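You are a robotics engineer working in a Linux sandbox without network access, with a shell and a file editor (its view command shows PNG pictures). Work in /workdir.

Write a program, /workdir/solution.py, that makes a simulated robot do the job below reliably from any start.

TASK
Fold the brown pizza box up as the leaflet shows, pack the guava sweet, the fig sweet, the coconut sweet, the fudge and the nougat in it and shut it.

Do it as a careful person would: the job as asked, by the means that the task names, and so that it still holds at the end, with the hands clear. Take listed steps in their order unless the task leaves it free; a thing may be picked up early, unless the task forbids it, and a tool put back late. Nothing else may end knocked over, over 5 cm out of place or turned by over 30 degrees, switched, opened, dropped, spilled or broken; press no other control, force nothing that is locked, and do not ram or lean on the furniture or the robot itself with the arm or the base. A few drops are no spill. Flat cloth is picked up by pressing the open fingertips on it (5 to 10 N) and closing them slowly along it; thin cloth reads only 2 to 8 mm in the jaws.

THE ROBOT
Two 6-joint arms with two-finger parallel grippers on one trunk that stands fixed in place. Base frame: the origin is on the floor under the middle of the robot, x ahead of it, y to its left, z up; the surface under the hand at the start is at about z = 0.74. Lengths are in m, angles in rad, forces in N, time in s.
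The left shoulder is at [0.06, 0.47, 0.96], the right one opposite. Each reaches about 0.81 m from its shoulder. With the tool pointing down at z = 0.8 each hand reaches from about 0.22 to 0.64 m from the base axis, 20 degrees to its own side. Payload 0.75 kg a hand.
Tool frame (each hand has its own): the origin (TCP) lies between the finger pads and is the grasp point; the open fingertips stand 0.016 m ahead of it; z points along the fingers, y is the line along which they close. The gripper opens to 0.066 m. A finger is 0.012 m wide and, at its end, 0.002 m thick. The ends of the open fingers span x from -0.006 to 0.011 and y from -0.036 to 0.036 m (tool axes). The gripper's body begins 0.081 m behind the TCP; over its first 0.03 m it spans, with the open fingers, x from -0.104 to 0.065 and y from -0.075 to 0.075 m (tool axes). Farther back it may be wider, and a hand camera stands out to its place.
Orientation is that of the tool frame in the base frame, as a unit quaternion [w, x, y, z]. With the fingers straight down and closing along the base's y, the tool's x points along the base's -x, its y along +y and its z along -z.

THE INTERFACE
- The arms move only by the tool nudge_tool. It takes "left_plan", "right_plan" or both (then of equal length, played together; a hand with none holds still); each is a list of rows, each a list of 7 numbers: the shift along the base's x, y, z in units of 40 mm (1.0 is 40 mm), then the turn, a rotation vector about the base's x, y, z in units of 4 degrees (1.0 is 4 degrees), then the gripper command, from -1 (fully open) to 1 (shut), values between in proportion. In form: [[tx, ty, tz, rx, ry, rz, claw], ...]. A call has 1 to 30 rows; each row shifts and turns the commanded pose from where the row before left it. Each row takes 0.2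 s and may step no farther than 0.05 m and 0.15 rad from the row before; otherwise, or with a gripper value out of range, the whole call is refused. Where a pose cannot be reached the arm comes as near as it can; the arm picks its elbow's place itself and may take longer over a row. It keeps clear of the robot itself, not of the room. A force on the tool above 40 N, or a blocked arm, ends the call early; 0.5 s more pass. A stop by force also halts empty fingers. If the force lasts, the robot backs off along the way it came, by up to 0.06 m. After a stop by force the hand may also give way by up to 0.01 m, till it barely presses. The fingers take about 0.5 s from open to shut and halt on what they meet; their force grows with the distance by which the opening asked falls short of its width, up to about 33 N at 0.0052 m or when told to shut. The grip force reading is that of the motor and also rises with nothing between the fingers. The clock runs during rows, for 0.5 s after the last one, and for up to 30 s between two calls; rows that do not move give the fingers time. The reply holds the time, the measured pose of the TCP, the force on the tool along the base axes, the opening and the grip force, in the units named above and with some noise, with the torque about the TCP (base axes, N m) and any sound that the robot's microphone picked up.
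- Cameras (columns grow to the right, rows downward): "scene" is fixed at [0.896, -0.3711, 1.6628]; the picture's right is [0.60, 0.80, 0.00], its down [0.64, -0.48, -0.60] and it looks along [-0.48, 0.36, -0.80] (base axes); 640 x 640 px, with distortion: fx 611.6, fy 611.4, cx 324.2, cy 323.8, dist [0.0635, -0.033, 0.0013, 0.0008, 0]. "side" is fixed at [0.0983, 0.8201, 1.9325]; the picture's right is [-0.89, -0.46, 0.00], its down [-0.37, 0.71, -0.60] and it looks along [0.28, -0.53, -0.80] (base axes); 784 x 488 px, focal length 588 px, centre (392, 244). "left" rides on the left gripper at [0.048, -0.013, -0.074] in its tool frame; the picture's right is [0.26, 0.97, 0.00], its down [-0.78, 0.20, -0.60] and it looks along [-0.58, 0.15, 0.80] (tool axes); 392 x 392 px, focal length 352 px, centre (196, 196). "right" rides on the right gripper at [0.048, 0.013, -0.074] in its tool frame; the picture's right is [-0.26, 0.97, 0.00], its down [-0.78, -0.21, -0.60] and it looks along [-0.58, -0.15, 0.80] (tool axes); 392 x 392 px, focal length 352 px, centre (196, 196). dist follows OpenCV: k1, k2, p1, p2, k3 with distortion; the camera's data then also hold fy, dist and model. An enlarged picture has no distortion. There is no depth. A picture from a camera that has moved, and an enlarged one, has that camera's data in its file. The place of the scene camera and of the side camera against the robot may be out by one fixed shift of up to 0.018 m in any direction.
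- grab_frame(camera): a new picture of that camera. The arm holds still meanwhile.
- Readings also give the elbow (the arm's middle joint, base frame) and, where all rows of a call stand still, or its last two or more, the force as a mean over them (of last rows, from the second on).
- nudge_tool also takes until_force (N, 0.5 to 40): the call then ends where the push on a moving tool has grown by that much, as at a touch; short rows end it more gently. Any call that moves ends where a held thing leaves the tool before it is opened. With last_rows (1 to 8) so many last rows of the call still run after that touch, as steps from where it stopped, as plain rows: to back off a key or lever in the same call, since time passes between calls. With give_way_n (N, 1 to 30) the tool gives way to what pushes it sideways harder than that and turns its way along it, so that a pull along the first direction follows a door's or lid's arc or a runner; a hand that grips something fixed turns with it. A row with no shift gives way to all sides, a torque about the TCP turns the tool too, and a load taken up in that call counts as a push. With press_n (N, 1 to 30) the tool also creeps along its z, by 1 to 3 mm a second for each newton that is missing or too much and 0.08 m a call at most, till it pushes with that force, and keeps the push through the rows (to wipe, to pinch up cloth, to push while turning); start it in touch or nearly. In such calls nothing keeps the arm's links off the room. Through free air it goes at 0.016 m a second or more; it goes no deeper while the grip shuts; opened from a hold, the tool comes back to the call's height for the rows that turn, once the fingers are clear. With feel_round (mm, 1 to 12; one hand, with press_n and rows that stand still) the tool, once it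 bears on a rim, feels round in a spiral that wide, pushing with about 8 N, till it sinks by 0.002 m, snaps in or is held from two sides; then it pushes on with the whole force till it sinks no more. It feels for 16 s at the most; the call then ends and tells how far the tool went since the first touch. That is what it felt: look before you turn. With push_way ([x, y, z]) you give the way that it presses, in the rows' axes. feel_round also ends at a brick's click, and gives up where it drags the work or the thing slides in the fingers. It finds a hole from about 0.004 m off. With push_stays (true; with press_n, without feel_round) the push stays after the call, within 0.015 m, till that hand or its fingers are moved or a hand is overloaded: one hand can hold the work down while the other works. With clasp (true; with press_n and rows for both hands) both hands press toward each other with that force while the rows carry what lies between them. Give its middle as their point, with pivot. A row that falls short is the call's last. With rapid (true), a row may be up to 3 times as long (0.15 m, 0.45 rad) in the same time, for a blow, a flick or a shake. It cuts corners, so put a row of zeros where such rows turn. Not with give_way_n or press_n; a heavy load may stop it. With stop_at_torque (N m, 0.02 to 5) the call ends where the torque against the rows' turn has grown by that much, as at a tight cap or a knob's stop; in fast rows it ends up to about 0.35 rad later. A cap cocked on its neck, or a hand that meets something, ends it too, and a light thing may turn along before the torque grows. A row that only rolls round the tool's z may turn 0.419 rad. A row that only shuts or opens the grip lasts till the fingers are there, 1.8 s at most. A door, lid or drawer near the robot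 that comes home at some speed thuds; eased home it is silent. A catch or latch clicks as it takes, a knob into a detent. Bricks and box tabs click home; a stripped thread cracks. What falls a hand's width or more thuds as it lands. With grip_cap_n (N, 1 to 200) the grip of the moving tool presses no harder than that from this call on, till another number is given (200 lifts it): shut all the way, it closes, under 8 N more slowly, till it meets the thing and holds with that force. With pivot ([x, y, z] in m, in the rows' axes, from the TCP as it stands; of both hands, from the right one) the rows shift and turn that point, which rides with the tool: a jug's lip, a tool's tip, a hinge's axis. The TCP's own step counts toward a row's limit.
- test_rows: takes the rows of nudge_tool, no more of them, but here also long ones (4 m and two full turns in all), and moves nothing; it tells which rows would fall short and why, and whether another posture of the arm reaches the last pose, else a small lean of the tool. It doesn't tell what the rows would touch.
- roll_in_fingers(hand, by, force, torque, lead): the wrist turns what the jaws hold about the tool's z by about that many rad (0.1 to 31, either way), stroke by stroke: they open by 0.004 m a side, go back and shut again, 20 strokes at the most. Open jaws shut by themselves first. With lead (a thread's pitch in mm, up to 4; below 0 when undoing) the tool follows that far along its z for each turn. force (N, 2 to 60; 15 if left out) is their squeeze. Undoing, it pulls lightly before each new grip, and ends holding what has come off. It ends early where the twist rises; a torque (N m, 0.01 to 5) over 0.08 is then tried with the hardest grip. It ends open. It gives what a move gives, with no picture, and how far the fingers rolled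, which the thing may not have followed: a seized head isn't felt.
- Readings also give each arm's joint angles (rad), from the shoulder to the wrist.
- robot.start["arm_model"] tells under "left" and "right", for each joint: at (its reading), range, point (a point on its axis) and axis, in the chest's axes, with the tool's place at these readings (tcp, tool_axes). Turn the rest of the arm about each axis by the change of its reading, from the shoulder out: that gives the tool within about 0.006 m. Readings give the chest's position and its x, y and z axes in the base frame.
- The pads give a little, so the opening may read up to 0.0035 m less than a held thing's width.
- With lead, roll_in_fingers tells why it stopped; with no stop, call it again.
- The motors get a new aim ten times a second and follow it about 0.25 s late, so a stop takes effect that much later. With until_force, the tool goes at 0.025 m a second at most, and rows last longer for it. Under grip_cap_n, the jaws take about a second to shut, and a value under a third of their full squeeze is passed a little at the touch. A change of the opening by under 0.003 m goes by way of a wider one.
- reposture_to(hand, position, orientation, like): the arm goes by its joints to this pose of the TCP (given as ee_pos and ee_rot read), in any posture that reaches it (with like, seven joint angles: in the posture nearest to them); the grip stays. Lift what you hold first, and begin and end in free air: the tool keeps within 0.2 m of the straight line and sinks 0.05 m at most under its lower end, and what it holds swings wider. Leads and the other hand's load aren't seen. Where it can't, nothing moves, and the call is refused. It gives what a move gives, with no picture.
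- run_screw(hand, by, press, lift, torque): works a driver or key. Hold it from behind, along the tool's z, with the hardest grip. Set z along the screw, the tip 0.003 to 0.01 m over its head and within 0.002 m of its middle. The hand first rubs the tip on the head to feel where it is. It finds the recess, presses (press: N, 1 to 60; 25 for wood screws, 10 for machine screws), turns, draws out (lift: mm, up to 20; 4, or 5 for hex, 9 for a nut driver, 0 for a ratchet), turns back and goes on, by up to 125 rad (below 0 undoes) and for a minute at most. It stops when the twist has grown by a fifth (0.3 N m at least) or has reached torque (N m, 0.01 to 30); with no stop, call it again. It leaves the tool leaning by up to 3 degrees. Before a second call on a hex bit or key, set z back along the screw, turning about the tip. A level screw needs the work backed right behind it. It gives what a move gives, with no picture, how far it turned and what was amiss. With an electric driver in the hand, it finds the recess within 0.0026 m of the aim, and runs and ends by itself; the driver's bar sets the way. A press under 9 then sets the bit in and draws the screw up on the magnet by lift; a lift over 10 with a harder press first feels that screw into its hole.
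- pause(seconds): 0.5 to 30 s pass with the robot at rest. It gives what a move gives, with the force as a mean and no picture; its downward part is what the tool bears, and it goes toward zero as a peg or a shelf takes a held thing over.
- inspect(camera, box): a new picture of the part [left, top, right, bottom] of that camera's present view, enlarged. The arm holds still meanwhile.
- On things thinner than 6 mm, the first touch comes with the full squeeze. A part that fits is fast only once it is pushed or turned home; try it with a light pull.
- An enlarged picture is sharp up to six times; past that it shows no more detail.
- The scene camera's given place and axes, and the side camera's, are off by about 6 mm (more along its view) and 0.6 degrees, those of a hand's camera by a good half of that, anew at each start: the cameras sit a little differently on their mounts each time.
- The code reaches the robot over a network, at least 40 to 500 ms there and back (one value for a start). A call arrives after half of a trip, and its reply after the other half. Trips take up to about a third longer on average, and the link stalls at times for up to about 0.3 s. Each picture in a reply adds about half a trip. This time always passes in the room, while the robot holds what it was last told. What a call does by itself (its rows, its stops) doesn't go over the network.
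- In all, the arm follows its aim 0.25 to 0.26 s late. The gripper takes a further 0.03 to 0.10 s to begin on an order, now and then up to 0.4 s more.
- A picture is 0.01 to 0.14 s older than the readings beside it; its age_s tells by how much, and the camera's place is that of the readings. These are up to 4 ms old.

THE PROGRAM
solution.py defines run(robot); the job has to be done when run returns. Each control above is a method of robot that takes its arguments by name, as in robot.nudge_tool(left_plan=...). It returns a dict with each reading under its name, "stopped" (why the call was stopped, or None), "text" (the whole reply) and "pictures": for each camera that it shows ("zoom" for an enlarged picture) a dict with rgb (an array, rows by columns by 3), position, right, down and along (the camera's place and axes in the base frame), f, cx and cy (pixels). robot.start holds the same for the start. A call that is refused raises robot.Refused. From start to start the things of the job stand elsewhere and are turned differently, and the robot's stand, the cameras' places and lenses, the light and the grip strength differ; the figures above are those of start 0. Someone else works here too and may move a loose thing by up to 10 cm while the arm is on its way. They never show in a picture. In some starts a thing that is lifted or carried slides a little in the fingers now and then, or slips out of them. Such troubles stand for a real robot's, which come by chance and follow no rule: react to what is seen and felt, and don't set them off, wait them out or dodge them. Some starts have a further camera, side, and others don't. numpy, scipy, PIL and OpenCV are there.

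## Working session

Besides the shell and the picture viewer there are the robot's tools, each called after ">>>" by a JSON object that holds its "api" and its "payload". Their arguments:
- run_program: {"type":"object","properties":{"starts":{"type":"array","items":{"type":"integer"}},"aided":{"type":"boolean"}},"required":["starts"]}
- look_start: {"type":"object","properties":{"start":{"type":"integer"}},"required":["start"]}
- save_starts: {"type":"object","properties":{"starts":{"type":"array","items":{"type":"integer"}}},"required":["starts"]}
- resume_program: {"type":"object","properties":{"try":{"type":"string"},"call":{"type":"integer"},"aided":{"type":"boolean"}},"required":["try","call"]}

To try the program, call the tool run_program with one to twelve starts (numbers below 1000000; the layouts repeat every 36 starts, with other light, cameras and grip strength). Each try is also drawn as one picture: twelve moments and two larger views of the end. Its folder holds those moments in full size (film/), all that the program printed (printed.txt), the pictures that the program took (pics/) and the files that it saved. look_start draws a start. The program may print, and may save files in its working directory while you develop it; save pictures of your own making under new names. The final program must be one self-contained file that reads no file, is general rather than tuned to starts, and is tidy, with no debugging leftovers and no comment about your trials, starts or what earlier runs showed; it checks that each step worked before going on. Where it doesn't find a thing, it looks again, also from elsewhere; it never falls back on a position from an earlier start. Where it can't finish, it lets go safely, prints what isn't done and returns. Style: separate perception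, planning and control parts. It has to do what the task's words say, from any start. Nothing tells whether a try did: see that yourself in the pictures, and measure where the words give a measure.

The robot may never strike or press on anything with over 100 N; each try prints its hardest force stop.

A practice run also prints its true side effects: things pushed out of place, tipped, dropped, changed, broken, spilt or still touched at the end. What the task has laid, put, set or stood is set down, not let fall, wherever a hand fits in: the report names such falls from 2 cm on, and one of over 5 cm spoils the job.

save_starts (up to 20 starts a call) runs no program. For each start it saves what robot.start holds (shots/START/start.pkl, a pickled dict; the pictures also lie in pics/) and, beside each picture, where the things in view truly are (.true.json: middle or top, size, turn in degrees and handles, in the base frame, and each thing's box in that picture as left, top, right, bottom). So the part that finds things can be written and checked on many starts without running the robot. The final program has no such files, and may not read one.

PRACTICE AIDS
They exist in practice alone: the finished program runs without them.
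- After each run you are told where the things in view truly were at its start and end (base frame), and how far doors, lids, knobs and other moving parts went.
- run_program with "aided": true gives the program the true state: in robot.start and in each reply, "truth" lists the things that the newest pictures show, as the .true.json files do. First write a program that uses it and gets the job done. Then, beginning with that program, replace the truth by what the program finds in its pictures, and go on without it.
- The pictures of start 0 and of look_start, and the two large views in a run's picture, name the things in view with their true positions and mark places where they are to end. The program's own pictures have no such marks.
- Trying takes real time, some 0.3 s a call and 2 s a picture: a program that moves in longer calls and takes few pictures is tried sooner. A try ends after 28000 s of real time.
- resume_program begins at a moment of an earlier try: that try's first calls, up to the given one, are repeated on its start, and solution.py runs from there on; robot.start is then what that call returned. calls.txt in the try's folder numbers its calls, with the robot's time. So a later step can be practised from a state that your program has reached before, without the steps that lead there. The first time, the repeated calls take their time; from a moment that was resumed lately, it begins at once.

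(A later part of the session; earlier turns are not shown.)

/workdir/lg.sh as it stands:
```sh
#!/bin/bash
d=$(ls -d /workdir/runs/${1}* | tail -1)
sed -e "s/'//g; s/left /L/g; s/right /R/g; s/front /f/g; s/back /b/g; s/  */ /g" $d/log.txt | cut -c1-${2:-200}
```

```bash
cd /workdir; cat src/c_vision.py
```

```text
# ---------------------------------------------------------------- perception

TABLE = 0.74
TABLE_TINT = np.array([-0.16, -0.23, 4.8])
OPEN = 0.066
FINGER = np.array([(7.9, 0.6, 16.2), (-1.7, 0.6, 16.2), (-16.3, 0.6, -53), (23.8, 25.9, -53), (7.9, 1.5, 16.2)]) * MM


def solid(mask):
    """A mask without its specks and thin lines."""
    return cv2.morphologyEx(mask.astype(np.uint8), cv2.MORPH_OPEN, np.ones((7, 7))) > 0


class Picture:
    """A picture without distortion, the colours that matter in it, and the camera's place."""

    def __init__(self, data):
        rgb, self.f = np.ascontiguousarray(data['rgb']), float(data['f'])
        self.centre = np.array([data['cx'], data['cy']]) - 0.5
        if 'dist' in data:
            lens, plain = (np.array([[self.f, 0, self.centre[0]], [0, fy, self.centre[1]], [0, 0, 1]])
                           for fy in (data.get('fy', self.f), self.f))
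            rgb = cv2.undistort(rgb, lens, np.array(data['dist'], float), None, plain)
        self.size = np.array(rgb.shape[1::-1])
        self.position = np.array(data['position'], float)
        self.axes = Rotation.from_matrix(np.stack([data['right'], data['down'], data['along']], 1)).as_matrix()
        self.rgb = cv2.GaussianBlur(rgb.astype(np.float32), (0, 0), 0.8) + 4
        smooth = cv2.GaussianBlur(self.rgb, (0, 0), 1.2)
        redness, blueness = np.log(smooth[..., 0] / smooth[..., 1]), np.log(smooth[..., 2] / smooth[..., 1])
        self.table = (redness < -0.04) & (blueness < -0.09)
        tint = np.dstack([redness, blueness, np.log(smooth.mean(2))])
        self.tint = tint - (np.median(tint[self.table], 0) if self.table.mean() > 0.02 else TABLE_TINT)
        floor = solid((self.tint @ [1, 0.8, 0] > 0.395) & (self.tint[..., 0] < 0.6) & (np.abs(self.tint[..., 1] - 0.05) < 0.1))
        self.bare = self.table | floor
        self.card = ((redness > np.where(smooth[..., 0] < 85, 0.11, 0.03)) & (redness < 0.5) & (blueness < -0.09)
                     & (blueness > -0.6) & ~floor)
        self.card_light = np.log(np.maximum(self.rgb @ [2, -1, 0], 20)) - 0.7 * cv2.GaussianBlur(floor * 1.0, (0, 0), 1)
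        self.hidden = cv2.dilate(solid(~self.bare & ~self.card).astype(np.uint8), np.ones((7, 7))) > 0
        self.fingers = np.zeros(self.hidden.shape, bool)

    def pixels(self, points):
        seen = (points - self.position) @ self.axes
        return self.centre + self.f * seen[..., :2] / np.maximum(seen[..., 2:], 1e-3)

    def inside(self, uv, margin=2):
        return ((uv >= margin) & (uv <= self.size - 1 - margin)).all(-1)

    def at(self, image, uv):
        uv = np.clip(uv, -1, 2000).astype(np.float32).reshape(-1, uv.shape[-2], 2)
        return cv2.remap(image.astype(np.float32), uv[..., 0], uv[..., 1], cv2.INTER_LINEAR,
                         borderMode=cv2.BORDER_REPLICATE)

    def outline(self, corners):
        return cv2.convexHull(np.clip(self.pixels(corners), -3000, 3000).astype(np.float32))[:, 0]

    def covered(self, bodies, margin):
        """The pixels in which these convex bodies show, with a margin."""
        mask = np.zeros(self.hidden.shape, np.uint8)
        for corners in bodies:
            cv2.fillConvexPoly(mask, np.round(self.outline(corners)).astype(np.int32), 1)
        return cv2.dilate(mask, np.ones((2 * margin + 1,) * 2)) > 0


def normals_in(picture, points, along, outward):
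    """The pixels of points on edges, and the edges' outward normals in the picture."""
    uv = picture.pixels(points)
    tangent = picture.pixels(points + along * MM) - uv
    normal = tangent[:, ::-1] * [1, -1] / (np.linalg.norm(tangent, axis=1)[:, None] + 1e-9)
    return uv, normal * np.sign(((picture.pixels(points + outward * MM) - uv) * normal).sum(1))[:, None]


def falls_across(picture, image, uv, normal, reach):
    """By how much the image falls along each normal, pixel by pixel from -reach to reach."""
    steps = np.arange(-reach - 1.0, reach + 2)
    profile = picture.at(image, uv[:, None] + normal[:, None] * steps[:, None])
    return profile[:, :-2] - profile[:, 2:]


def strongest(falls):
    """Offset and strength of the best edge in each row, near ones preferred."""
    reach = falls.shape[1] // 2
    offsets, rows = np.arange(-reach, reach + 1), np.arange(len(falls))
    best = np.clip((falls * (1 - 0.5 * (offsets / reach) ** 2)).argmax(1), 1, 2 * reach - 1)
    before, peak, after = falls[rows, best - 1], falls[rows, best], falls[rows, best + 1]
    fine = np.clip(0.5 * (before - after) / np.minimum(before - 2 * peak + after, -1e-6), -0.5, 0.5)
    return offsets[best] + fine, np.where((peak >= before) & (peak >= after), peak, 0)


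class Edges:
    """The cut edges and the outer folds of a box that a picture should show, and where it does show them."""

    def __init__(self, picture, box, reach, panels=None):
        self.picture = picture
        R, t = box.frames()
        cut, faces = SHEET.neighbour == SHEET.owner, R[:, :, 2]
        keep = cut | ((faces[SHEET.owner] * faces[SHEET.neighbour]).sum(1) < 0.8)
        if panels is not None:
            keep &= np.isin(SHEET.owner, [NAMES.index(name) for name in panels])
        owner, points, cut = SHEET.owner[keep], SHEET.points[keep].copy(), cut[keep]
        face, outward = faces[owner], np.einsum('nij,nj->ni', R[owner], SHEET.outward[keep])
        to_eye = picture.position - box.place(owner, points)
        distance = np.linalg.norm(to_eye, axis=1)
        facing = (face * to_eye).sum(1) / distance
        points[:, 2] = np.sign(facing) * CARD / 2
        places = box.place(owner, points)
        uv, normal = normals_in(picture, places, np.cross(face, outward), outward)
        hits = box.hits(picture.position, places + outward * MM)
        hits[owner, np.arange(len(owner))] = np.inf
        nearest = hits.min(0)
        seen = (np.where(cut, nearest > 1 - 0.001 / distance, np.isinf(nearest) & (facing < 0)) & (np.abs(facing) > 0.12)
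                & picture.inside(uv, 3) & (picture.at(picture.hidden, uv)[0] < 0.5))
        either = (np.isfinite(nearest) & ((outward * to_eye).sum(1) < 0.1 * distance))[seen]
        self.owner, self.points, self.normal, uv = owner[seen], points[seen], normal[seen], uv[seen]
        self.spacing = np.minimum(picture.f * 0.004 / distance[seen] / 6, 1)
        self.offset = self.strength = np.zeros(0)
        if seen.any():
            falls = falls_across(picture, picture.card_light, uv, self.normal, reach)
            self.offset, self.strength = strongest(np.where(either[:, None], 1.5 * np.abs(falls), falls))
        self.uv = uv + self.normal * self.offset[:, None]
        self.found = self.strength > 0.08
        if seen.any():
            self.found &= (picture.at(picture.hidden, self.uv)[0] < 0.5) & picture.inside(self.uv)
            self.found &= picture.at(picture.card, self.uv - 3 * self.normal)[0] > 0.4

    def misses(self, box):
        """How far, in pixels, the box's edges lie from those found."""
        misses = ((self.picture.pixels(box.place(self.owner, self.points)) - self.uv) * self.normal).sum(1)
        return misses[self.found]


class Fingers:
    """The outlines of a hand's own fingers in its picture; they tell how the camera sits on the hand."""

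    def __init__(self, view, reach):
        lines = []
        for s in (-1, 1):
            y = s * (view.opening / MM / 2 + 0.6)
            for a, b, out, part in (((7.9, y, 16.2), (-1.7, y, 16.2), (0, 0, 1), np.linspace(0.2, 0.8, 5)),
                                    ((-1.7, y, 16.2), (-9.1, y, -18.8), (-1, 0, 0), np.linspace(0.05, 1, 8)),
                                    ((7.9, y + s * 0.9, 16.2), (12.5, y + s * 8.1, -3.8), (1, 0, 0.3), np.linspace(0.1, 1, 7))):
                a, b = np.array(a) * MM, np.array(b) * MM
                lines += [[a + (b - a) * u, unit(b - a), out] for u in part]
        self.view = view
        self.points, along, outward = np.array(lines).transpose(1, 0, 2)
        p, R = view.tool
        uv, self.normal = normals_in(view, p + self.points @ R.T, along @ R.T, outward @ R.T)
        light, colour = view.rgb.max(2), view.rgb.max(2) - view.rgb.min(2)
        dark = -np.clip(np.maximum(light - 54, 0) / 50 + np.maximum(colour / 20 - 0.25, 0), 0, 1.2)
        offset, strength = strongest(falls_across(view, dark, uv, self.normal, reach))
        self.uv, self.found = uv + self.normal * offset[:, None], (strength > 0.25) & view.inside(uv)

    def misses(self):
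        p, R = self.view.tool
        return ((self.view.pixels(p + self.points @ R.T) - self.uv) * self.normal).sum(1)[self.found]


class Calibration:
    """How an arm and its camera truly sit: joint zeros, give under the arm's weight, the camera's mount."""

    SPREAD = np.r_[[0.02, 0.03, 0.03, 0.04, 0.05, 0.05], [0.003, 0.003], [0.003] * 3, [0.004] * 3]

    def __init__(self, kinematics):
        self.kinematics, self.values = kinematics, np.zeros(14)

    def joint_errors(self, q):
        errors = self.values[:6].copy()
        errors[1:3] += self.values[6:8] * self.kinematics.weight_torques(q)[1:3]
        return errors


class HandView(Picture):
    """A picture of a hand's camera, placed by the arm's calibration."""

    def __init__(self, data, calibration, q, opening):
        super().__init__(data)
        self.calibration, self.q, self.opening = calibration, q.copy(), opening
        p, R = calibration.kinematics.pose(q)
        self.mount = (self.position - p) @ R, R.T @ self.axes
        self.place()
        p, R = self.tool
        self.fingers = self.covered([p + (FINGER + [0, opening / 2, 0]) * [1, s, 1] @ R.T for s in (-1, 1)], 4)
        self.hidden |= self.fingers

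    def place(self):
        values = self.calibration.values
        self.tool = p, R = self.calibration.kinematics.pose(self.q + self.calibration.joint_errors(self.q))
        self.position, self.axes = p + R @ (self.mount[0] + values[8:11]), R @ turn(values[11:]) @ self.mount[1]


def robust_fit(misses, x, prior, spread, scale, rounds=3):
    """Gauss-Newton with outliers weighed down and a Gaussian prior."""
    x = np.array(x, float)
    for _ in range(rounds):
        r = misses(x)
        J = np.stack([(misses(x + 1e-5 * e) - r) / 1e-5 for e in np.eye(len(x))], 1)
        weights = 1 / (1 + (r / scale) ** 2) ** 2 / (3 * scale) ** 2
        normal = J.T @ (J * weights[:, None]) + np.diag(1 / spread ** 2)
        x -= np.linalg.solve(normal, J.T @ (weights * r) + (x - prior) / spread ** 2)
    return x


def calibrate(views, box, reaches):
    """Fits the arms' calibrations and the flat blank's place to hand pictures of it."""
    arms = list({id(view.calibration): view.calibration for view in views}.values())
    names = ['x', 'y', 'z', 'yaw']

    def apply(x):
        for i, arm in enumerate(arms):
            if (arm.values != x[4 + 14 * i:18 + 14 * i]).any():
                arm.values = x[4 + 14 * i:18 + 14 * i].copy()
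                for view in views:
                    if view.calibration is arm:
                        view.place()
        return box.changed(dict(zip(names, x)))

    def misses(x):
        blank = apply(x)
        return np.concatenate([e.misses(blank) for e in edges] + [f.misses() for f in fingers])

    x = np.r_[[box[n] for n in names], np.concatenate([arm.values for arm in arms])]
    prior = np.r_[x[:2], TABLE, x[3], np.zeros(14 * len(arms))]
    spread = np.r_[0.03, 0.03, 0.001, 0.1, np.tile(Calibration.SPREAD, len(arms))]
    for reach in reaches:
        edges = [Edges(view, apply(x), reach) for view in views]
        fingers = [Fingers(view, min(reach, 25)) for view in views]
        x = robust_fit(misses, x, prior, spread, reach / 2.5, 2)
    return apply(x)


def agreement(views, box, panels=None, reach=3):
    """How many of the box's edge points the pictures bear out, and how many they should show."""
    edges = [Edges(view, box, reach, panels) for view in views]
    return (sum(e.spacing[e.found & (np.abs(e.offset) < reach - 0.6)].sum() for e in edges),
            sum(e.spacing.sum() for e in edges))


def with_children(*names):
    return [panel for name in names for panel in [name] + with_children(*(n for n in NAMES if PANELS[n][0] == name))]


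def support(views, box, panels=None):
    """How well the pictures bear out these panels' edges; those that should show and do not count against it."""
    edges = [Edges(view, box, 4, panels) for view in views]
    lines = sum((e.spacing * (np.minimum(e.strength / 0.25, 1) * e.found * (1 - (e.offset / 5) ** 2) - 0.25)).sum() for e in edges)
    return lines + sum((view.covered(box.sheets(), 0) & ~view.hidden).ravel() @ (view.card * 1.0 - view.bare).ravel() for view in views) / 100


def track(views, box, spreads, reaches, panels=None):
    """Fits the named values of the box to the pictures."""
    names = list(spreads)
    x = prior = np.array([box[n] for n in names])
    for reach in reaches:
        edges = [Edges(view, box.changed(dict(zip(names, x))), reach, panels) for view in views]
        x = robust_fit(lambda x: np.concatenate([e.misses(box.changed(dict(zip(names, x)))) for e in edges]),
                       x, prior, np.array(list(spreads.values())), reach / 2.5, 2)
    return box.changed(dict(zip(names, x)))


class Plan:
    """The table seen from above, as a grid."""

    CORNER, CELL, SHAPE = np.array([0.0, -0.8]), 0.004, (230, 400)

    def __init__(self):
        cells = np.stack(np.meshgrid(*map(np.arange, self.SHAPE), indexing='ij'), -1)
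        self.xy = self.CORNER + cells * self.CELL
        self.within_reach = (self.xy[..., 0] > 0.17) & (np.hypot(self.xy[..., 0] - 0.06, np.abs(self.xy[..., 1]) - 0.4) < 0.8)

    def of(self, picture, image, z=TABLE):
        """An image of a picture laid on the table, and which cells the picture shows."""
        points = np.concatenate([self.xy, np.full((*self.SHAPE, 1), z)], -1)
        uv = picture.pixels(points)
        seen = picture.inside(uv) & ((points - picture.position) @ picture.axes[:, 2] > 0.05)
        return picture.at(image, uv) * seen, seen


PLAN = Plan()


def find_box(pictures, box, turns):
    """The rough place of a box that is folded like this one and turned from it by one of these angles."""
    evidence = [PLAN.of(picture, (picture.card & ~picture.hidden) * 1.0 - picture.bare)[0] for picture in pictures]
    middle, reach = box.point(0, 85, 0), np.arange(-45, 46) * 2 * PLAN.CELL
    around = middle + np.stack(np.meshgrid(reach, reach, [0], indexing='ij'), -1).reshape(-1, 3)
    margin, best = cv2.getStructuringElement(cv2.MORPH_ELLIPSE, (21, 21)), (-np.inf, None)
    for yaw in box['yaw'] + turns:
        corner = middle - turn(UP * yaw) @ [0, 0.085, 0]
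        turned, scores = box.changed(dict(x=corner[0], y=corner[1], yaw=yaw)), 0
        for picture, image in zip(pictures, evidence):
            inside = np.isfinite(turned.hits(picture.position, around).min(0)).reshape(91, 91).astype(np.float32)
            inside = cv2.resize(inside, (181, 181))
            scores += cv2.filter2D(image, -1, 2 * inside - cv2.dilate(inside, margin), borderType=cv2.BORDER_CONSTANT)
        cell = np.unravel_index(scores.argmax(), PLAN.SHAPE)
        if scores[cell] > best[0]:
            x, y = corner[:2] + PLAN.xy[cell] - middle[:2]
            best = scores[cell], turned.changed(dict(x=x, y=y))
    return best[1]


def share(views, box, panels=None):
    found, expected = agreement(views, box, panels)
    return found / (expected + 10)


def locate(views, box, panels, wide):
    """The box where the pictures show these panels; a wide search also finds it if it has been pushed away."""
    def fitted(start):
        return track(views, start, dict(x=0.01, y=0.01, yaw=0.06), (30, 20, 12, 7, 4, 3), panels)

    best = fitted(box)
    if wide:
        starts = [box.changed({name: box[name] + s * step}) for name, step in (('x', 0.012), ('y', 0.012), ('yaw', 0.07)) for s in (-1, 1)]
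        starts.append(find_box(views, box, np.arange(-45, 46, 3) * DEG))
        best = max([best] + [fitted(start) for start in starts], key=lambda each: agreement(views, each, panels)[0])
    return best


def measure(views, box, choices, wide=False):
    """The box as the pictures show it. Each of the choices lists the ways in which some creases may now stand."""
    loose = with_children(*(name for ways in choices for name in ways[0]))
    box = locate(views, box, [name for name in NAMES if name not in loose], wide)
    for index, ways in enumerate(choices):
        own = with_children(*ways[0])
        later = with_children(*(name for each in choices[index + 1:] for name in each[0]))
        states = sorted([box] + [box.changed(way) for way in ways], key=lambda state: -support(views, state, own))
        panels = [name for name in NAMES if name in own or name not in later]
        spreads = dict(x=0.003, y=0.003, yaw=0.02, **dict.fromkeys(ways[0], 2 * DEG))
        box = max((track(views, state, spreads, (8, 4), panels) for state in states[:1 if index else 8]),
                  key=lambda state: support(views, state, panels))
    free = {name: 2 * DEG for ways in choices for name in ways[0]}
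    return track(views, box, dict(x=0.003, y=0.003, yaw=0.02, **free), (6, 4, 3))


def angles_of(name, low, high, step=3):
    return [{name: degrees * DEG} for degrees in np.arange(low, high + 1, step)]


# size in mm; the ranges of redness, blueness and brightness against the table's
SWEETS = {'guava sweet': ((58, 38, 26), (0.58, 9), (-0.1, 0.3), (-9, 9)),
          'fig sweet': ((50, 40, 28), (0.22, 9), (0.33, 9), (-9, 9)),
          'coconut sweet': ((54, 36, 22), (-9, 0.05), (0.25, 9), (-9, 9)),
          'fudge': ((56, 36, 24), (0.15, 9), (-9, -0.35), (-9, 9)),
          'nougat': ((60, 32, 24), (0.13, 0.38), (-0.18, 0.12), (-9, -0.15))}
CUBE = np.array([(x, y, z) for x in (-0.5, 0.5) for y in (-0.5, 0.5) for z in (0, 1)])


class Sweet:
    """A sweet as it lies: the middle of its foot, its turn, and its length, width and height."""

    def __init__(self, name, foot, yaw, size):
        self.name, self.foot, self.yaw, self.size = name, np.array(foot, float), yaw, np.array(size, float)
        self.axes = turn(UP * yaw)

    def moved(self, foot, yaw):
        return Sweet(self.name, foot, yaw, self.size)

    def corners(self):
        return self.foot + CUBE * self.size @ self.axes.T

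    def distances(self, points):
        """How far these points lie outside it; inside they count below zero."""
        beyond = np.abs((points - self.foot - UP * self.size[2] / 2) @ self.axes) - self.size / 2
        return np.linalg.norm(np.maximum(beyond, 0), axis=-1) + np.minimum(beyond.max(-1), 0)


class SweetImage:
    """Which pixels of a picture speak for one of the sweets, and which against it."""

    def __init__(self, picture, name, box):
        def coloured(name):
            low, high = np.array(SWEETS[name][1:]).T
            return ((picture.tint > low) & (picture.tint < high)).all(2)

        self.picture, on_box = picture, picture.covered(box.sheets(), 3)
        self.own = coloured(name) & ~picture.fingers
        if name == 'nougat':
            self.own &= ~on_box | (picture.tint[..., 2] < -0.6)
        own = cv2.morphologyEx(self.own.astype(np.uint8), cv2.MORPH_CLOSE, np.ones((7, 7))) > 0
        others = np.any([coloured(other) for other in SWEETS if other not in (name, 'nougat')], 0)
        ground = (np.abs(picture.tint[..., :2]) < 0.1).all(2) | (on_box & picture.card)
        weights = np.select([picture.fingers, own, ground, others], [0, 1, -1, -0.2], 0.4)
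        self.sums = [np.cumsum(image, 1, dtype=np.float32) - image / 2 for image in (weights, own * 1.0, ~picture.fingers * 1.0)]

    def within(self, sweet, count=1):
        """Sums over a sweet's outline (of the weights, of its colour, of what is in sight), and the outline's area."""
        corners = self.picture.outline(sweet.corners())
        sides = np.roll(corners, -1, 0) - corners
        uv = corners[:, None] + sides[:, None] * np.linspace(0.025, 0.975, 20)[:, None]
        rise = sides[:, 1:] / 20 * (np.abs(uv[..., 1] - self.picture.size[1] / 2) < self.picture.size[1] / 2)
        return [(self.picture.at(image, uv) * rise).sum() for image in self.sums[:count]], cv2.contourArea(corners) + 1


def fit_sweet(images, start):
    """The sweet where it best fills what the pictures show of it, and how well it does, from -1 to 1."""
    def at(x):
        return start.moved(start.foot + [x[0] * MM, x[1] * MM, 0], x[2] * 2 * DEG)

    def cost(x):
        return -sum(image.within(at(x))[0][0] for image in images)

    def search(x):
        return optimize.minimize(cost, x, method='Nelder-Mead', options=dict(
            initial_simplex=np.r_[[x], x + 6 * np.eye(3)], xatol=0.1, fatol=np.inf))

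    turns = sorted((np.array([0, 0, half]) for half in np.arange(0, 90, 15.0)), key=cost)
    sweet = at(search(min((search(x) for x in turns[:3]), key=lambda result: result.fun).x).x)
    sums, areas = zip(*(image.within(sweet, 3) for image in images))
    filled, coloured, shown = np.sum(sums, 0)
    wider = Sweet(sweet.name, sweet.foot, sweet.yaw, sweet.size + [0.012, 0.012, 0.005])
    around, _, shown_around = np.sum([image.within(wider, 3)[0] for image in images], 0) - [filled, coloured, shown]
    if max(each[2] / area for each, area in zip(sums, areas)) < 0.6 or coloured < 0.2 * shown:
        return sweet, -1.0
    return sweet, (filled / shown - around / max(shown_around, 1)) / 2


def find_sweet(pictures, name, box, near=None):
    """A sweet as these pictures show it, or None. With `near`, only the table within 0.16 m of that place is searched."""
    images, total, count = [SweetImage(picture, name, box) for picture in pictures], 0, 0.5
    for image in images:
        own, seen = PLAN.of(image.picture, image.own, TABLE + 0.018)
        total, count = total + own, count + seen * (PLAN.of(image.picture, image.picture.fingers, TABLE + 0.018)[0] < 0.5)
    evidence = cv2.blur(total / count, (8, 8)) - cv2.blur(total / count, (25, 25))
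    evidence *= PLAN.within_reach if near is None else np.linalg.norm(PLAN.xy - near[:2], axis=2) < 0.16
    size, fits = np.array(SWEETS[name][0]) * MM, []
    for _ in range(3):
        cell = np.unravel_index(evidence.argmax(), PLAN.SHAPE)
        if evidence[cell] < 0.05:
            break
        foot = np.r_[PLAN.xy[cell], TABLE]
        foot[2] += CARD * (SHEET.panel_at(box.local(foot)[:2] * MM) == 0)
        showing = [image for image in images if image.picture.inside(image.picture.pixels(foot), -20)]
        for order, doubt in (((0, 1, 2), 0), ((0, 2, 1), 0.06), ((1, 2, 0), 0.08)):
            sweet, quality = fit_sweet(showing, Sweet(name, foot, 0, size[list(order)]))
            fits.append((quality - doubt, sweet))
            if quality > 0.85:
                return sweet
        evidence *= np.linalg.norm(PLAN.xy - foot[:2], axis=2) > 0.05
    quality, sweet = max(fits, key=lambda fit: fit[0], default=(-1, None))
    return sweet if quality > 0.45 else None


class Ground:
    """Where the table is free, and how far each place is from the things that stand on it beyond the box."""

    def __init__(self, pictures, box, sweets):
        free = np.any([PLAN.of(picture, picture.table & ~picture.fingers)[0] > 0.9 for picture in pictures], 0)
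        places = np.dstack([PLAN.xy, np.full(PLAN.SHAPE, TABLE)])
        known = (SHEET.panel_at(box.local(places)[..., :2] * MM) != 255) | np.any([s.distances(places) < 0.004 for s in sweets], 0)
        taken = cv2.morphologyEx((~free & ~known).astype(np.uint8), cv2.MORPH_OPEN, cv2.getStructuringElement(cv2.MORPH_ELLIPSE, (13, 13)))
        beyond = (taken > 0) & (PLAN.xy[..., 0] > 0.47) & (np.abs(PLAN.xy[..., 1]) < 0.5)
        self.room, self.headroom = ((ndimage.distance_transform_edt(~mask) - ndimage.distance_transform_edt(mask)) * PLAN.CELL
                                    for mask in (taken > 0, beyond))

    @staticmethod
    def at(image, points):
        return ndimage.map_coordinates(image, np.moveaxis((points[..., :2] - PLAN.CORNER) / PLAN.CELL, -1, 0), order=1, mode='nearest')
```

```bash
cd /workdir; ls -lt exp | head -8; cat $(ls -t exp/e*.py | head -1); ./lg.sh 038 150 | head -40; cat fake.py
```

```text
total 140
-rw-r--r-- 1 agent agent  1554 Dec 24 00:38 e23.py
-rw-r--r-- 1 agent agent  1084 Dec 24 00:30 e22.py
-rw-r--r-- 1 agent agent  5811 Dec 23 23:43 watch.py
-rw-r--r-- 1 agent agent  3891 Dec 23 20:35 dev.py
-rw-r--r-- 1 agent agent   197 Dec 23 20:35 e21.py
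-rw-r--r-- 1 agent agent 10882 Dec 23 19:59 job.py
-rw-r--r-- 1 agent agent   614 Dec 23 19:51 e20.py
def trial(j,arm,flap,cap,push,pull,rolls,tilt=-3.3,each=False,pitch=0):
    log('TRIAL',flap.name,cap,push,pull,'each' if each else len(rolls))
    j.approach(arm, Pinch(j.box, flap, arm.name, tilt).open(7))
    p=Pinch(j.box, flap, arm.name, tilt); H=j.hands
    H.move(arm, p.open(3), p.open(-0.5, 14), wait=0)
    TRACE['trial']=(flap.name,)
    H.play({arm: [p.open(-0.5, 14, 0)]}, grip_cap_n=10, wait=0); gap=arm.opening
    path=[p.closed(r,gap,np.interp(r,[tilt,0],[14,push]),np.interp(r,[tilt,0],[0,pull])) for r in rolls]
    for part in ([[x] for x in path] if each else [path]):
        if arm.opening>gap-0.005: H.play({arm:part},wait=0,grip_cap_n=cap)
    TRACE.clear(); last, gap = arm.goal, min(OPEN, arm.opening + 0.005)
    H.play({arm: [last.but(push=last.push / 2), last.raised(0.003).but(gap=gap), last.raised(0.02).but(gap=gap)]}, wait=0)
    H.move(arm, p.open(45), grip_cap_n=FULL_GRIP); log('   ->',ang(flap.name)); return ang(flap.name)>6
@guarded
def main(robot):
    run,j=auto(robot,[('033_start36',234)])
    steps=leaflet(j.box)[9:]; arm=j.arms[steps[0].hand]
    slow=[-2,-1,0,1.5,3,4.5,6,8,11,15,20,27]; fast=[-2,-0.5,2,6,11,16,22,27]
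    for v in (dict(cap=10,push=20,pull=6,rolls=slow,each=True),dict(cap=10,push=20,pull=2,rolls=fast),dict(cap=16,push=28,pull=3,rolls=slow,each=True),dict(cap=16,push=28,pull=3,rolls=fast),dict(cap=7,push=20,pull=0,rolls=slow,each=True)):
        ok=[]
        j.attempt(lambda: ok.append(trial(j,arm,steps[0].lift,**v)))
        if any(ok): steps=steps[1:]
        if not steps: break
RESUME 033_start36 234
TRIAL Llid wing 10 20 6 each
 240 0 d [1.1 1.7] g55.8 f9 [-127.7 255.8 -0.5] [-72. 255.5 2.4] F [ 3. 3. 21.]
 241 2 d [1.1 1.7] g55.8 f8 [-126.2 256.3 0.8] [-70.5 256. 2.6] F [-12. -5. 11.]
 242 3 d [2.1 1.7] g55.5 f8 [-125.2 256.3 1.6] [-69.7 255.9 2.5] F [-14. -3. 14.]
 243 5 d [3.1 1.7] g55.5 f8 [-124.7 256.4 3.1] [-69.2 256.1 2.9] F [-14. -4. 16.]
 244 6 d [3.1 1.7] g55.5 f8 [-124.1 256.6 4. ] [-68.6 256.2 2.7] F [-14. -3. 16.]
 245 9 d [3.1 1.7] g55.2 f10 [-123.6 256.6 5.5] [-68.5 256.2 2.7] F [-13. -3. 16.]
 246 10 d [3.1 1.7] g55.2 f9 [-123.4 256.6 6.6] [-68.3 256.2 2.7] F [-14. -4. 16.]
 247 12 d [3.1 1.7] g55.2 f9 [-123.4 256.5 8.2] [-68.5 256. 2.8] F [-13. -4. 16.]
 248 0 d [3.1 1.7] g48.0 f0 [-115.5 256.5 8.8] [-67.9 256.4 2.7] F [-7. -0. 18.]
 -> 0.2
TRIAL Llid wing 10 20 2 8
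 255 0 d [-0. 2.6] g54.9 f8 [-128.9 254.1 -0.4] [-74. 254. 2.5] F [-1. 1. 19.]
 256 0 d [-2. 3.6] g28.8 f0 [-101.7 254.9 16.1] [-75.9 254.7 3.2] F [ 2. -4. 11.]
 -> 0.3
TRIAL Llid wing 16 28 3 each
 263 0 d [0.9 2.2] g50.8 f8 [-126.4 254.6 -0.6] [-75.7 254.5 2.3] F [ 3. 1. 22.]
 264 2 d [0.9 2.2] g50.5 f15 [-126.2 254.8 0.9] [-75.7 254.6 2.7] F [-10. -4. 15.]
 265 3 d [0.9 2.2] g50.5 f15 [-126.1 254.8 1.7] [-75.6 254.6 2.7] F [-10. -4. 17.]
 266 4 d [0.9 2.2] g50.5 f15 [-126.1 254.8 2.2] [-75.6 254.7 2.4] F [-13. -5. 21.]
 267 6 d [0.9 2.2] g50.2 f14 [-126. 254.8 3.7] [-75.8 254.7 2.3] F [-12. -3. 22.]
 268 8 d [0.9 2.2] g50.2 f14 [-125.9 254.8 4.8] [-75.7 254.8 2.4] F [-12. -5. 22.]
 269 10 d [0.9 2.2] g50.2 f14 [-125.7 254.7 6.2] [-75.7 254.5 2.5] F [-12. -3. 22.]
 270 12 d [0.9 2.2] g49.9 f13 [-125.3 255. 7.6] [-75.7 254.8 2.4] F [-13. -5. 21.]
 271 14 d [0.9 2.2] g49.9 f15 [-124.9 254.8 9.2] [-75.4 254.7 2.4] F [-12. -4. 23.]
 272 2 d [0.9 2.2] g44.3 f0 [-119.6 254.9 10.3] [-76. 254.8 2.3] F [-6. -3. 25.]
 -> 1.8
TRIAL Llid wing 16 28 3 8
 280 2 d [-0.2 2.8] g55.2 f9 [-127.4 256.3 -0.3] [-72.3 256.1 2.6] F [-3. -0. 16.]
 281 40 d [1.8 2.8] g47.1 f8 [-114.5 257.5 24.5] [-72.5 257. 3.1] F [-12. -6. 19.]
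 -> 16.7
TRIAL Rlid wing 7 20 0 each
 SETBACK #286 t640 the box is not where it was [trial, approach]
"""dry run of solution.py against an ideal kinematic robot (catches crashes and reach problems)"""
import sys,os,pickle,numpy as np
D='/tmp/fake/'+sys.argv[1]; os.makedirs(D,exist_ok=True); src=open('/workdir/solution.py').read(); os.chdir(D)
G={'__name__':'sol'}; exec(compile(src,'solution.py','exec'),G)
G['FAKE']=True; G['Arm'].STIFFNESS=G['Arm'].STIFFNESS*1e6; G['Arm'].FRICTION=G['Arm'].FRICTION*0; G['Arm'].SAG=G['Arm'].SAG*0
from scipy.spatial import cKDTree
def cuboid(lo,hi,step=8):
    g=np.stack(np.meshgrid(*[np.linspace(a,b,int((b-a)/step)+2) for a,b in zip(lo,hi)],indexing='ij'),-1).reshape(-1,3)
    return g[(np.isclose(g,lo)|np.isclose(g,hi)).any(1)]/1000
def body(h,gap):
    c=-14 if h=='left' else 14; g=gap*500
    parts=dict(rails=cuboid((-30,-75,-100),(30,75,-81)),blob=cuboid((-104,-21,-135),(-30,21,-85)),cube=cuboid((43,c-11,-93),(65,c+11,-71),5),wrist=cuboid((-30,-30,-220),(30,30,-100),12),
      carriage=np.r_[cuboid((-16,g,-81),(24,g+26,-53)),cuboid((-16,-g-26,-81),(24,-g,-53))],finger=(G['finger_outline'](gap,(-1,1))+G['TIP'])[::3])
    return np.concatenate(list(parts.values())),np.concatenate([[k]*len(v) for k,v in parts.items()])
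def check(s,worst):
    P={}
    for h in s.K:
        arm=G['JOB'].hands.arms[h]; p,R=s.K[h].pose(s.q[h]+arm.calibration.joint_errors(s.q[h])); pts,names=body(h,s.r[h+'_finger_gap']); P[h]=(p+pts@R.T,names)
    def note(key,d,limit):
        if d<limit and d<worst.get(key,9): worst[key]=d
    d,i=cKDTree(P['left'][0]).query(P['right'][0]); k=d.argmin(); note('hands %s-%s'%(P['left'][1][i[k]],P['right'][1][k]),d[k],0.02)
    R,t=G['JOB'].box.frames()
    for h,(X,names) in P.items(): note(h+' leaflet',G['JOB'].room.from_leaflet(X),0.004)
    for h,(X,names) in P.items():
        d=np.maximum(X[:,0]-0.18,np.maximum(X[:,2]-0.833,0.79-X[:,2])); k=d.argmin(); note('%s %s-platform'%(h,names[k]),d[k],0.012)
        m=names!='finger'; note(h+' body-table',X[m,2].min()-0.74,0.030)
        note(h+' reach',0.606-np.linalg.norm(s.K[h].chain(s.q[h])[2][4]-G['SHOULDERS'][h]),0.025)
        for n,name in enumerate(G['NAMES']):
            L=(X[m]-t[n])@R[n]; on=G['SHEET'].panel_at(L[:,:2])==n
            if on.any(): k=np.abs(L[on,2]).argmin(); note('%s %s-%s'%(h,names[m][on][k],name),abs(L[on,2][k]),0.008)
class Fake:
    class Refused(Exception): pass
    def __init__(s,k):
        s.start=pickle.load(open(f'/workdir/shots/{k}/start.pkl','rb')); s.r={a:b for a,b in s.start.items()}; s.t=0
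        s.K={h:G['Kinematics'](s.start['arm_model'][h],np.array([0,0,.96])) for h in('left','right')}
        s.q={h:np.array(s.start[h+'_joint angles'])[G['JOINTS']] for h in s.K}; s.cmd={h:s.K[h].pose(s.q[h]) for h in s.K}
        if len(sys.argv)>2:
            st=pickle.load(open(f'/workdir/runs/{sys.argv[2]}/state.pkl','rb'))[int(sys.argv[3])]['job']['hands']['arms']
            for h in s.K: s.q[h]=st[h]['aim']; s.cmd[h]=s.K[h].pose(s.q[h])
            old=G['Spy'].resume
            def resume(spy,*a):
                j=old(spy,*a)
                for h,arm in j.hands.arms.items(): arm.command=s.cmd[h]; arm.friction=arm.friction*0; arm.bias=arm.bias*0
                return j
            G['Spy'].resume=resume
    def out(s,pics={}):
        r=dict(s.r,stopped=None,text='cli'+'ck'*any(x.name=='persist' for x in __import__('traceback').extract_stack()),pictures=pics,time=s.t)
        for h in s.K:
            p,R=s.K[h].pose(s.q[h]); r[h+'_ee_pos']=p; r[h+'_ee_rot']=G['to_quat'](R); r[h+'_joint angles']=np.insert(s.q[h],2,0)
        return r
    def nudge_tool(s,**k):
        worst={}
        for i in range(max(len(k.get(h+'_plan',[])) for h in s.K)):
            if i%2 and G['JOB'].room is not None: check(s,worst)
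            for h in [h for h in s.K if h+'_plan' in k]:
                row=k[h+'_plan'][i]
                p,R=s.cmd[h]; s.cmd[h]=(p+np.array(row[:3])*.04,G['turn'](np.array(row[3:6])*4*np.pi/180)@R); q=s.K[h].solve(*s.cmd[h],s.q[h])[0]
                if abs(q[4])<0.2 or np.abs(q-s.q[h]).max()>0.35: G['log']('SING/JUMP',h,(q*100).round())
                s.q[h]=q; s.r[h+'_finger_gap']=max((1-row[6])*.033,s.width)
        now={a:round(b*1000) for a,b in worst.items()}; worst={a:b for a,b in worst.items() if now[a]<getattr(s,'seen',{}).get(a,99)}; s.seen=now
        if worst: G['log']('NEAR',G['SPY'].n+1,'>'.join([x.name for x in __import__('traceback').extract_stack() if x.name in vars(G['Job']) and x.name not in('run','perform','attempt')][-2:]),{a:round(b*1000) for a,b in worst.items()})
        s.t+=0.7+0.2*max(len(k.get(h+'_plan',[])) for h in s.K); return s.out()
    def grab_frame(s,camera):
        d=dict(s.start['pictures'][camera]); d['rgb']=d['rgb']*0
        if camera in s.K:
            p0,R0=np.array(s.start[camera+'_ee_pos']),G['from_quat'](s.start[camera+'_ee_rot']); p,R=s.K[camera].pose(s.q[camera])
            d['position']=p+R@R0.T@(d['position']-p0)
            for a in('right','down','along'): d[a]=R@R0.T@d[a]
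        s.t+=0.3; return dict(text='',stopped=None,pictures={camera:d})
    def inspect(s,**k): return dict(text='',stopped=None,pictures={})
    def test_rows(s,**k): return dict(text='',stopped=None,pictures={})
    def pause(s,**k): return s.out()
    def reposture_to(s,**k): return s.out()
K=int(sys.argv[1]); f=Fake(K); L=pickle.load(open('/workdir/layouts.pkl','rb'))[K]; DEG=np.pi/180; J=G['Job']; WORLD={}
def survey(j):
    T=L['brown pizza box']; j.box=G['Box'](*T['centre'][:2],0.74,T['yaw']*DEG)
    for n in G['SWEETS']: j.sweets[n]=WORLD[n]=G['Sweet'](n,[*L[n]['centre'][:2],0.74],L[n]['yaw']*DEG,L[n]['size'])
    fixed=[G['Picture'](d) for n,d in f.start['pictures'].items()]
    j.views_from({h:G['looking_at'](h,np.r_[0.38,0,0.74],0.24,90) for h in j.arms},0.2)
    for pair in zip(*(G['survey_poses'](j.box,h) for h in j.arms)): j.views_from(dict(zip(j.arms,pair)),0)
    j.scan(); g=G['Ground'](fixed,j.box,j.sweets.values()); xy=G['PLAN'].xy
    x0=float(os.environ.get('LEAF',0.53)); g.headroom=np.maximum(x0-xy[...,0],np.abs(xy[...,1])-0.25); g.room=np.minimum(g.headroom,xy[...,0]-float(os.environ.get('EDGE',0.2)))
    j.room=G['Room'](g)
J.survey=survey
def measure(views,box,choices,wide=False):
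    if choices and len(choices[0])==16: n=list(choices[0][0])[0]; return box.changed({n:16*DEG})
    return box
G.update(measure=measure,track=lambda v,b,*a:b,share=lambda *a:0.8,agreement=lambda *a:(100,100),find_sweet=lambda v,n,b,near=None:WORLD[n])
G['Hands'].view=lambda s,arm:None
_put=J.put
def put(j,grip,placed): f.width=placed.size[grip.across]; _put(j,grip,placed); WORLD[placed.name]=placed; f.width=0
_take=J.take
def take(j,name,grip): f.width=j.sweets[name].size[grip.across]; _take(j,name,grip)
_pinch=J.pinch
def pinch(j,*a): f.width=0.055; _pinch(j,*a); f.width=0
J.put,J.take,J.pinch=put,take,pinch; f.width=0
try: G['run'](f)
finally:
    G['LOG'].flush()
    for l in open(f'log.txt'):
        if l.startswith(('NEAR','SING',' SETB',' drag','END','STOPPED','CRASH')) or (os.environ.get('V') and not l.startswith((' ov','  look'))): print(l.strip().replace("'","")[:170])
    print('time',f.t,'calls',G['SPY'].n)
```

```bash
cd /workdir; ./lg.sh 033_start58 130 | tail -42; cat exp/dev.py
```

```text
 sight #386 t786 nou 324,-399,120 h24 err -4,2,-1 r 1 0 
 put nou 322,-95,177 h32 err -13,-35,-3 off 39
 sight #408 t823 nou 301,-62,89 h24 err -33,-3,89 r 1 0 
 SETBACK #412 t830 a finger stands on the sweet [pack_one, g]
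 sight #419 t839 nou 302,-59,91 h24 err -35,-0,-89 r 1 0 
 SETBACK #422 t844 a finger stands on the sweet [pack_one, g]
 sight #429 t853 nou 301,-61,86 h24 err -39,-7,87 r 1 0 
 SETBACK #433 t860 a finger stands on the sweet [pack_one, g]
 sight #440 t868 nou 302,-61,86 h24 err -42,-9,87 r 1 0 
 SETBACK #444 t875 a finger stands on the sweet [pack_one, g]
 sight #450 t882 nou 301,-61,86 h24 err -45,-12,87 r 1 0 
 SETBACK #453 t888 a finger stands on the sweet [pack_one, g]
 sight #464 t901 nou 302,-29,91 h24 err -48,17,-88 r 1 0 
 SETBACK #466 t905 a finger stands on the sweet [pack_one, g]
 ov #472 t912 at 375,-12,-1 err 0,5,-1 sh0.58 LF 75(58)
MARK packed 472
 LID seen #483 t937 0/-1/58/97/101 lid@ [228. 41.] at 377,-7,-0 err 2,3,-0 fl75
 ov #483 t937 at 377,-7,-0 err 2,3,-0 sh0.52 BW 16(0) lid 1(-1)
 LID swing #491 t965 0/68/58/97/101 lid@ [ 8. 83.] at 377,-7,-0 err 2,3,-0 fl75
 tuck 492 0/68/58 y-3 [-107. 110.]
 tuck 496 0/74/79 y-4 [-90. 87.]
 tuck 497 85/74/79 y-4 [118. 41.]
 tuck 499 85/74/79 y-3 [104. 38.]
 tuck 500 75/46/79 y-15 [-83. 50.] [100. 39.]
 tuck 501 64/45/79 y-15 [-120. 86.] [109. 58.]
 LID tuck_ #502 t987 64/45/79/97/101 lid@ [ 74. 133.] at 377,-6,-0 err 2,15,-0 fl74
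 LID press #507 t999 64/43/79/97/101 lid@ [109. 130.] at 377,-6,-0 err 2,15,-0 fl90
 LID seen #511 t1004 64/43/60/97/101 lid@ [120. 130.] at 376,-17,-0 err 1,4,-0 fl90
 ov #511 t1004 at 376,-17,-0 err 1,4,-0 sh0.55 BW 50(64) lid 45(43)
 LID swing #518 t1028 64/73/60/96/101 lid@ [10. 84.] at 376,-17,-0 err -3,5,2 fl90
 tuck 519 64/73/60 y-5 [-104. 104.]
 tuck 522 64/74/83 y1 [-83. 87.]
 tuck 523 85/74/82 y1 [118. 41.]
 tuck 525 87/74/85 y1 [107. 37.]
 tuck 526 90/74/96 y0 [-85. 52.] [104. 38.]
 tuck 527 86/74/91 y0 [-120. 85.] [111. 56.]
 LID tuck_ #528 t1048 86/74/91/96/101 lid@ [15. 82.] at 376,-17,-0 err -2,-0,1 fl90
 LID press #533 t1061 86/94/85/96/100 lid@ [ 7. 47.] at 376,-17,-0 err -2,-0,1 fl90
 LID seen #537 t1066 88/94/85/96/100 lid@ [ 4. 47.] at 380,-14,-2 err 2,3,-1 fl90
 ov #537 t1066 at 380,-14,-2 err 2,3,-1 sh0.53 BW 92(88) lid 86(94)
MARK Shut lid 537
END #538 t1075 [pack the nougat]


import pickle, copy, re
SEEN=set()
FAKE=False
LOG=open('log.txt','w')
def log(*a):
    print(*a,file=LOG); LOG.flush()
np.set_printoptions(precision=1,suppress=True,linewidth=200)
def freeze(o,memo):
    if id(o) in memo: return memo[id(o)]
    if isinstance(o,Spy): return ('SPY',)
    if isinstance(o,np.ndarray) and o.size>50000: return o
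    if type(o).__module__==Spy.__module__ and hasattr(o,'__dict__'):
        r=memo[id(o)]={'CLASS':type(o).__name__}; r.update({k:freeze(v,memo) for k,v in vars(o).items()}); return r
    if isinstance(o,dict): return {k:freeze(v,memo) for k,v in o.items()}
    if isinstance(o,(list,tuple)): return type(o)(freeze(v,memo) for v in o)
    return copy.deepcopy(o)
def thaw(o,memo,spy):
    if id(o) in memo: return memo[id(o)]
    if isinstance(o,tuple) and len(o)==1 and isinstance(o[0],str) and o[0]=='SPY': return spy
    if isinstance(o,dict) and 'CLASS' in o:
        c=globals()[o['CLASS']]; r=memo[id(o)]=c.__new__(c); r.__dict__.update({k:thaw(v,memo,spy) for k,v in o.items() if k!='CLASS'}); return r
    if isinstance(o,dict): return {k:thaw(v,memo,spy) for k,v in o.items()}
    if isinstance(o,(list,tuple)): return type(o)(thaw(v,memo,spy) for v in o)
    return o
class Spy:
    """counts calls, keeps truth and pictures"""
    def __init__(s,robot):
        s.robot=robot; s.start=robot.start; s.Refused=robot.Refused; s.n=0; s.truth={}; s.fresh={}; s.states={}; s.shots=[]; s.r=robot.start; s.note(robot.start)
        s.cams={k:{a:b for a,b in v.items() if a!='rgb'} for k,v in robot.start.get('pictures',{}).items()}
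    def note(s,r):
        for t in r.get('truth',[]): s.truth[t['name'].replace('brown pizza ','').replace('box ','')]=t
    def __getattr__(s,name):
        def call(**kw):
            r=getattr(s.robot,name)(**kw); s.n+=1; s.note(r)
            if 'left_ee_pos' in r: s.r=r
            for l in r['text'].split('\n'):
                if l.strip() and not l.startswith(('time:','left_','right_','chest ','left joints','right joints')) and name!='test_rows':
                    key=re.sub(r'[-\d.]+','',l)[:60]
                    if not FAKE and any(w in l for w in('sound','click','thud','hear','fell','reach')) or (key not in SEEN and not any(w in l for w in('taken','times; it','stopped in','stops so'))): log('  TEXT #%d'%s.n,l[:200])
                    SEEN.add(key)
            if r.get('stopped'): log('  STOP #%d'%s.n,r['stopped'][11:85])
            if r.get('pictures'): s.shots.append(dict(n=s.n,reply={k:v for k,v in s.r.items() if k not in('pictures','truth','text')},pics={k:dict(v,rgb=cv2.imencode('.png',v['rgb'])[1]) for k,v in r['pictures'].items()},truth=dict(s.truth)))
            return r
        return call
    def tell(s,tag=''):
        b=s.truth.get('box',{'centre':[0,0,0]}); r=s.r
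        log(tag,'#%d'%s.n,'t%.0f'%r['time'],np.array(b.get('centre'))*1000,b.get('yaw'),b.get('tilt') or '',{k:v['now'] for k,v in s.truth.items() if abs(v.get('now',0))>1.5},
            'F',*[np.array(r[h+'_ft_force']) for h in('left','right')],'gap %.1f %.1f'%(r['left_finger_gap']*1000,r['right_finger_gap']*1000))
    def zoom(s,X,half=0.13,cam='scene'):
        p=s.cams[cam]; d=np.array(X)-p['position']; z=d@p['along']
        u=p['cx']+p['f']*(d@p['right'])/z; v=p['cy']+p['f']*(d@p['down'])/z; h=p['f']*half/z
        s.inspect(camera=cam,box=[int(u-h),int(v-h),int(u+h),int(v+h)])
    def mark(s,tag,job):
        s.states[s.n]=dict(job=freeze(job,{}),truth=dict(s.truth),cams=s.cams); log('MARK',tag,s.n)
    def resume(s,run,n):
        st=pickle.load(open('/workdir/runs/%s/state.pkl'%run,'rb'))[n]; s.n=n; s.truth=st['truth']; s.cams=st['cams']; return thaw(st['job'],{},s)
    def save(s):
        pickle.dump(s.states,open('state.pkl','wb')); pickle.dump(s.shots,open('shots.pkl','wb'))
def run(robot):
    global SPY
    SPY=Spy(robot)
    try: main(SPY)
    finally: SPY.save()
```

```bash
cd /workdir; cat vis.py; ls runs | tail -30 | tr '\n' ' '
```

```text
"""loads stored hand pictures as views"""
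import os,glob,time; os.makedirs('/tmp/fake',exist_ok=True); os.chdir('/tmp/fake')
for f in('a_base','b_box','c_vision','d_plan','d_steps','e_control','f_job'): exec(open('/workdir/src/%s.py'%f).read())
import pickle
np.set_printoptions(precision=1,suppress=True,linewidth=200)
def load(run):
    k=int(run.split('start')[1]); start=pickle.load(open(f'/workdir/shots/{k%36}/start.pkl','rb')); arms={h:Arm(h,start) for h in('left','right')}; out=[]
    for s in pickle.load(open(f'/workdir/runs/{run}/shots.pkl','rb')):
        if 'box' not in s or 'cal' not in s: continue
        h=list(s['pics'])[0]; d=dict(s['pics'][h]); d['rgb']=cv2.imdecode(d['rgb'],1); a=arms[h]; a.read(s['reply'])
        c=Calibration(a.kinematics); c.values=s['cal'][h]; v=HandView(d,c,a.q,a.opening); v.n=s['n']; v.hand=h
        if out and out[-1]['n']==s['n']-1 and out[-1]['tag']==s['tag'].strip(): out[-1]['views'].append(v); out[-1]['n']=s['n']; out[-1]['truth']=s['truth']
        else: out.append(dict(n=s['n'],tag=s['tag'].strip(),views=[v],box=Box(0,0,0,0).changed(s['box']),prior=Box(0,0,0,0).changed(s['prior']),truth=s['truth']))
    return out
def draw(v,box,reach=4):
    im=cv2.resize(np.clip(v.rgb-4,0,255).astype(np.uint8)[...,::-1],None,fx=2,fy=2); e=Edges(v,box,reach)
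    for uv,n,o,f in zip(e.uv,e.normal,e.offset,e.found): cv2.circle(im,tuple(np.round((uv-n*o)*2+.5).astype(int)),2,(0,255,0) if f and abs(o)<2.4 else (0,0,255),-1)
    return im
def sheet(ims,cols,size,name='/workdir/v/a.png'):
    ims=[cv2.resize(i,(size,size),interpolation=cv2.INTER_AREA) for i in ims]; ims+=[ims[0]*0]*(-len(ims)%cols)
    cv2.imwrite(name,np.vstack([np.hstack(ims[i:i+cols]) for i in range(0,len(ims),cols)]))
022_start4 023_start27 023_start30 024_start27 024_start30 024_start4 025_start30 026_start0 026_start24 026_start30 027_start30 028_start30 029_start30 030_start30 031_start30 032_start0 032_start22 032_start30 032_start9 033_start36 033_start45 033_start48 033_start58 033_start65 033_start66 034_start45 035_start36 036_start45 037_start36 038_start36 
```

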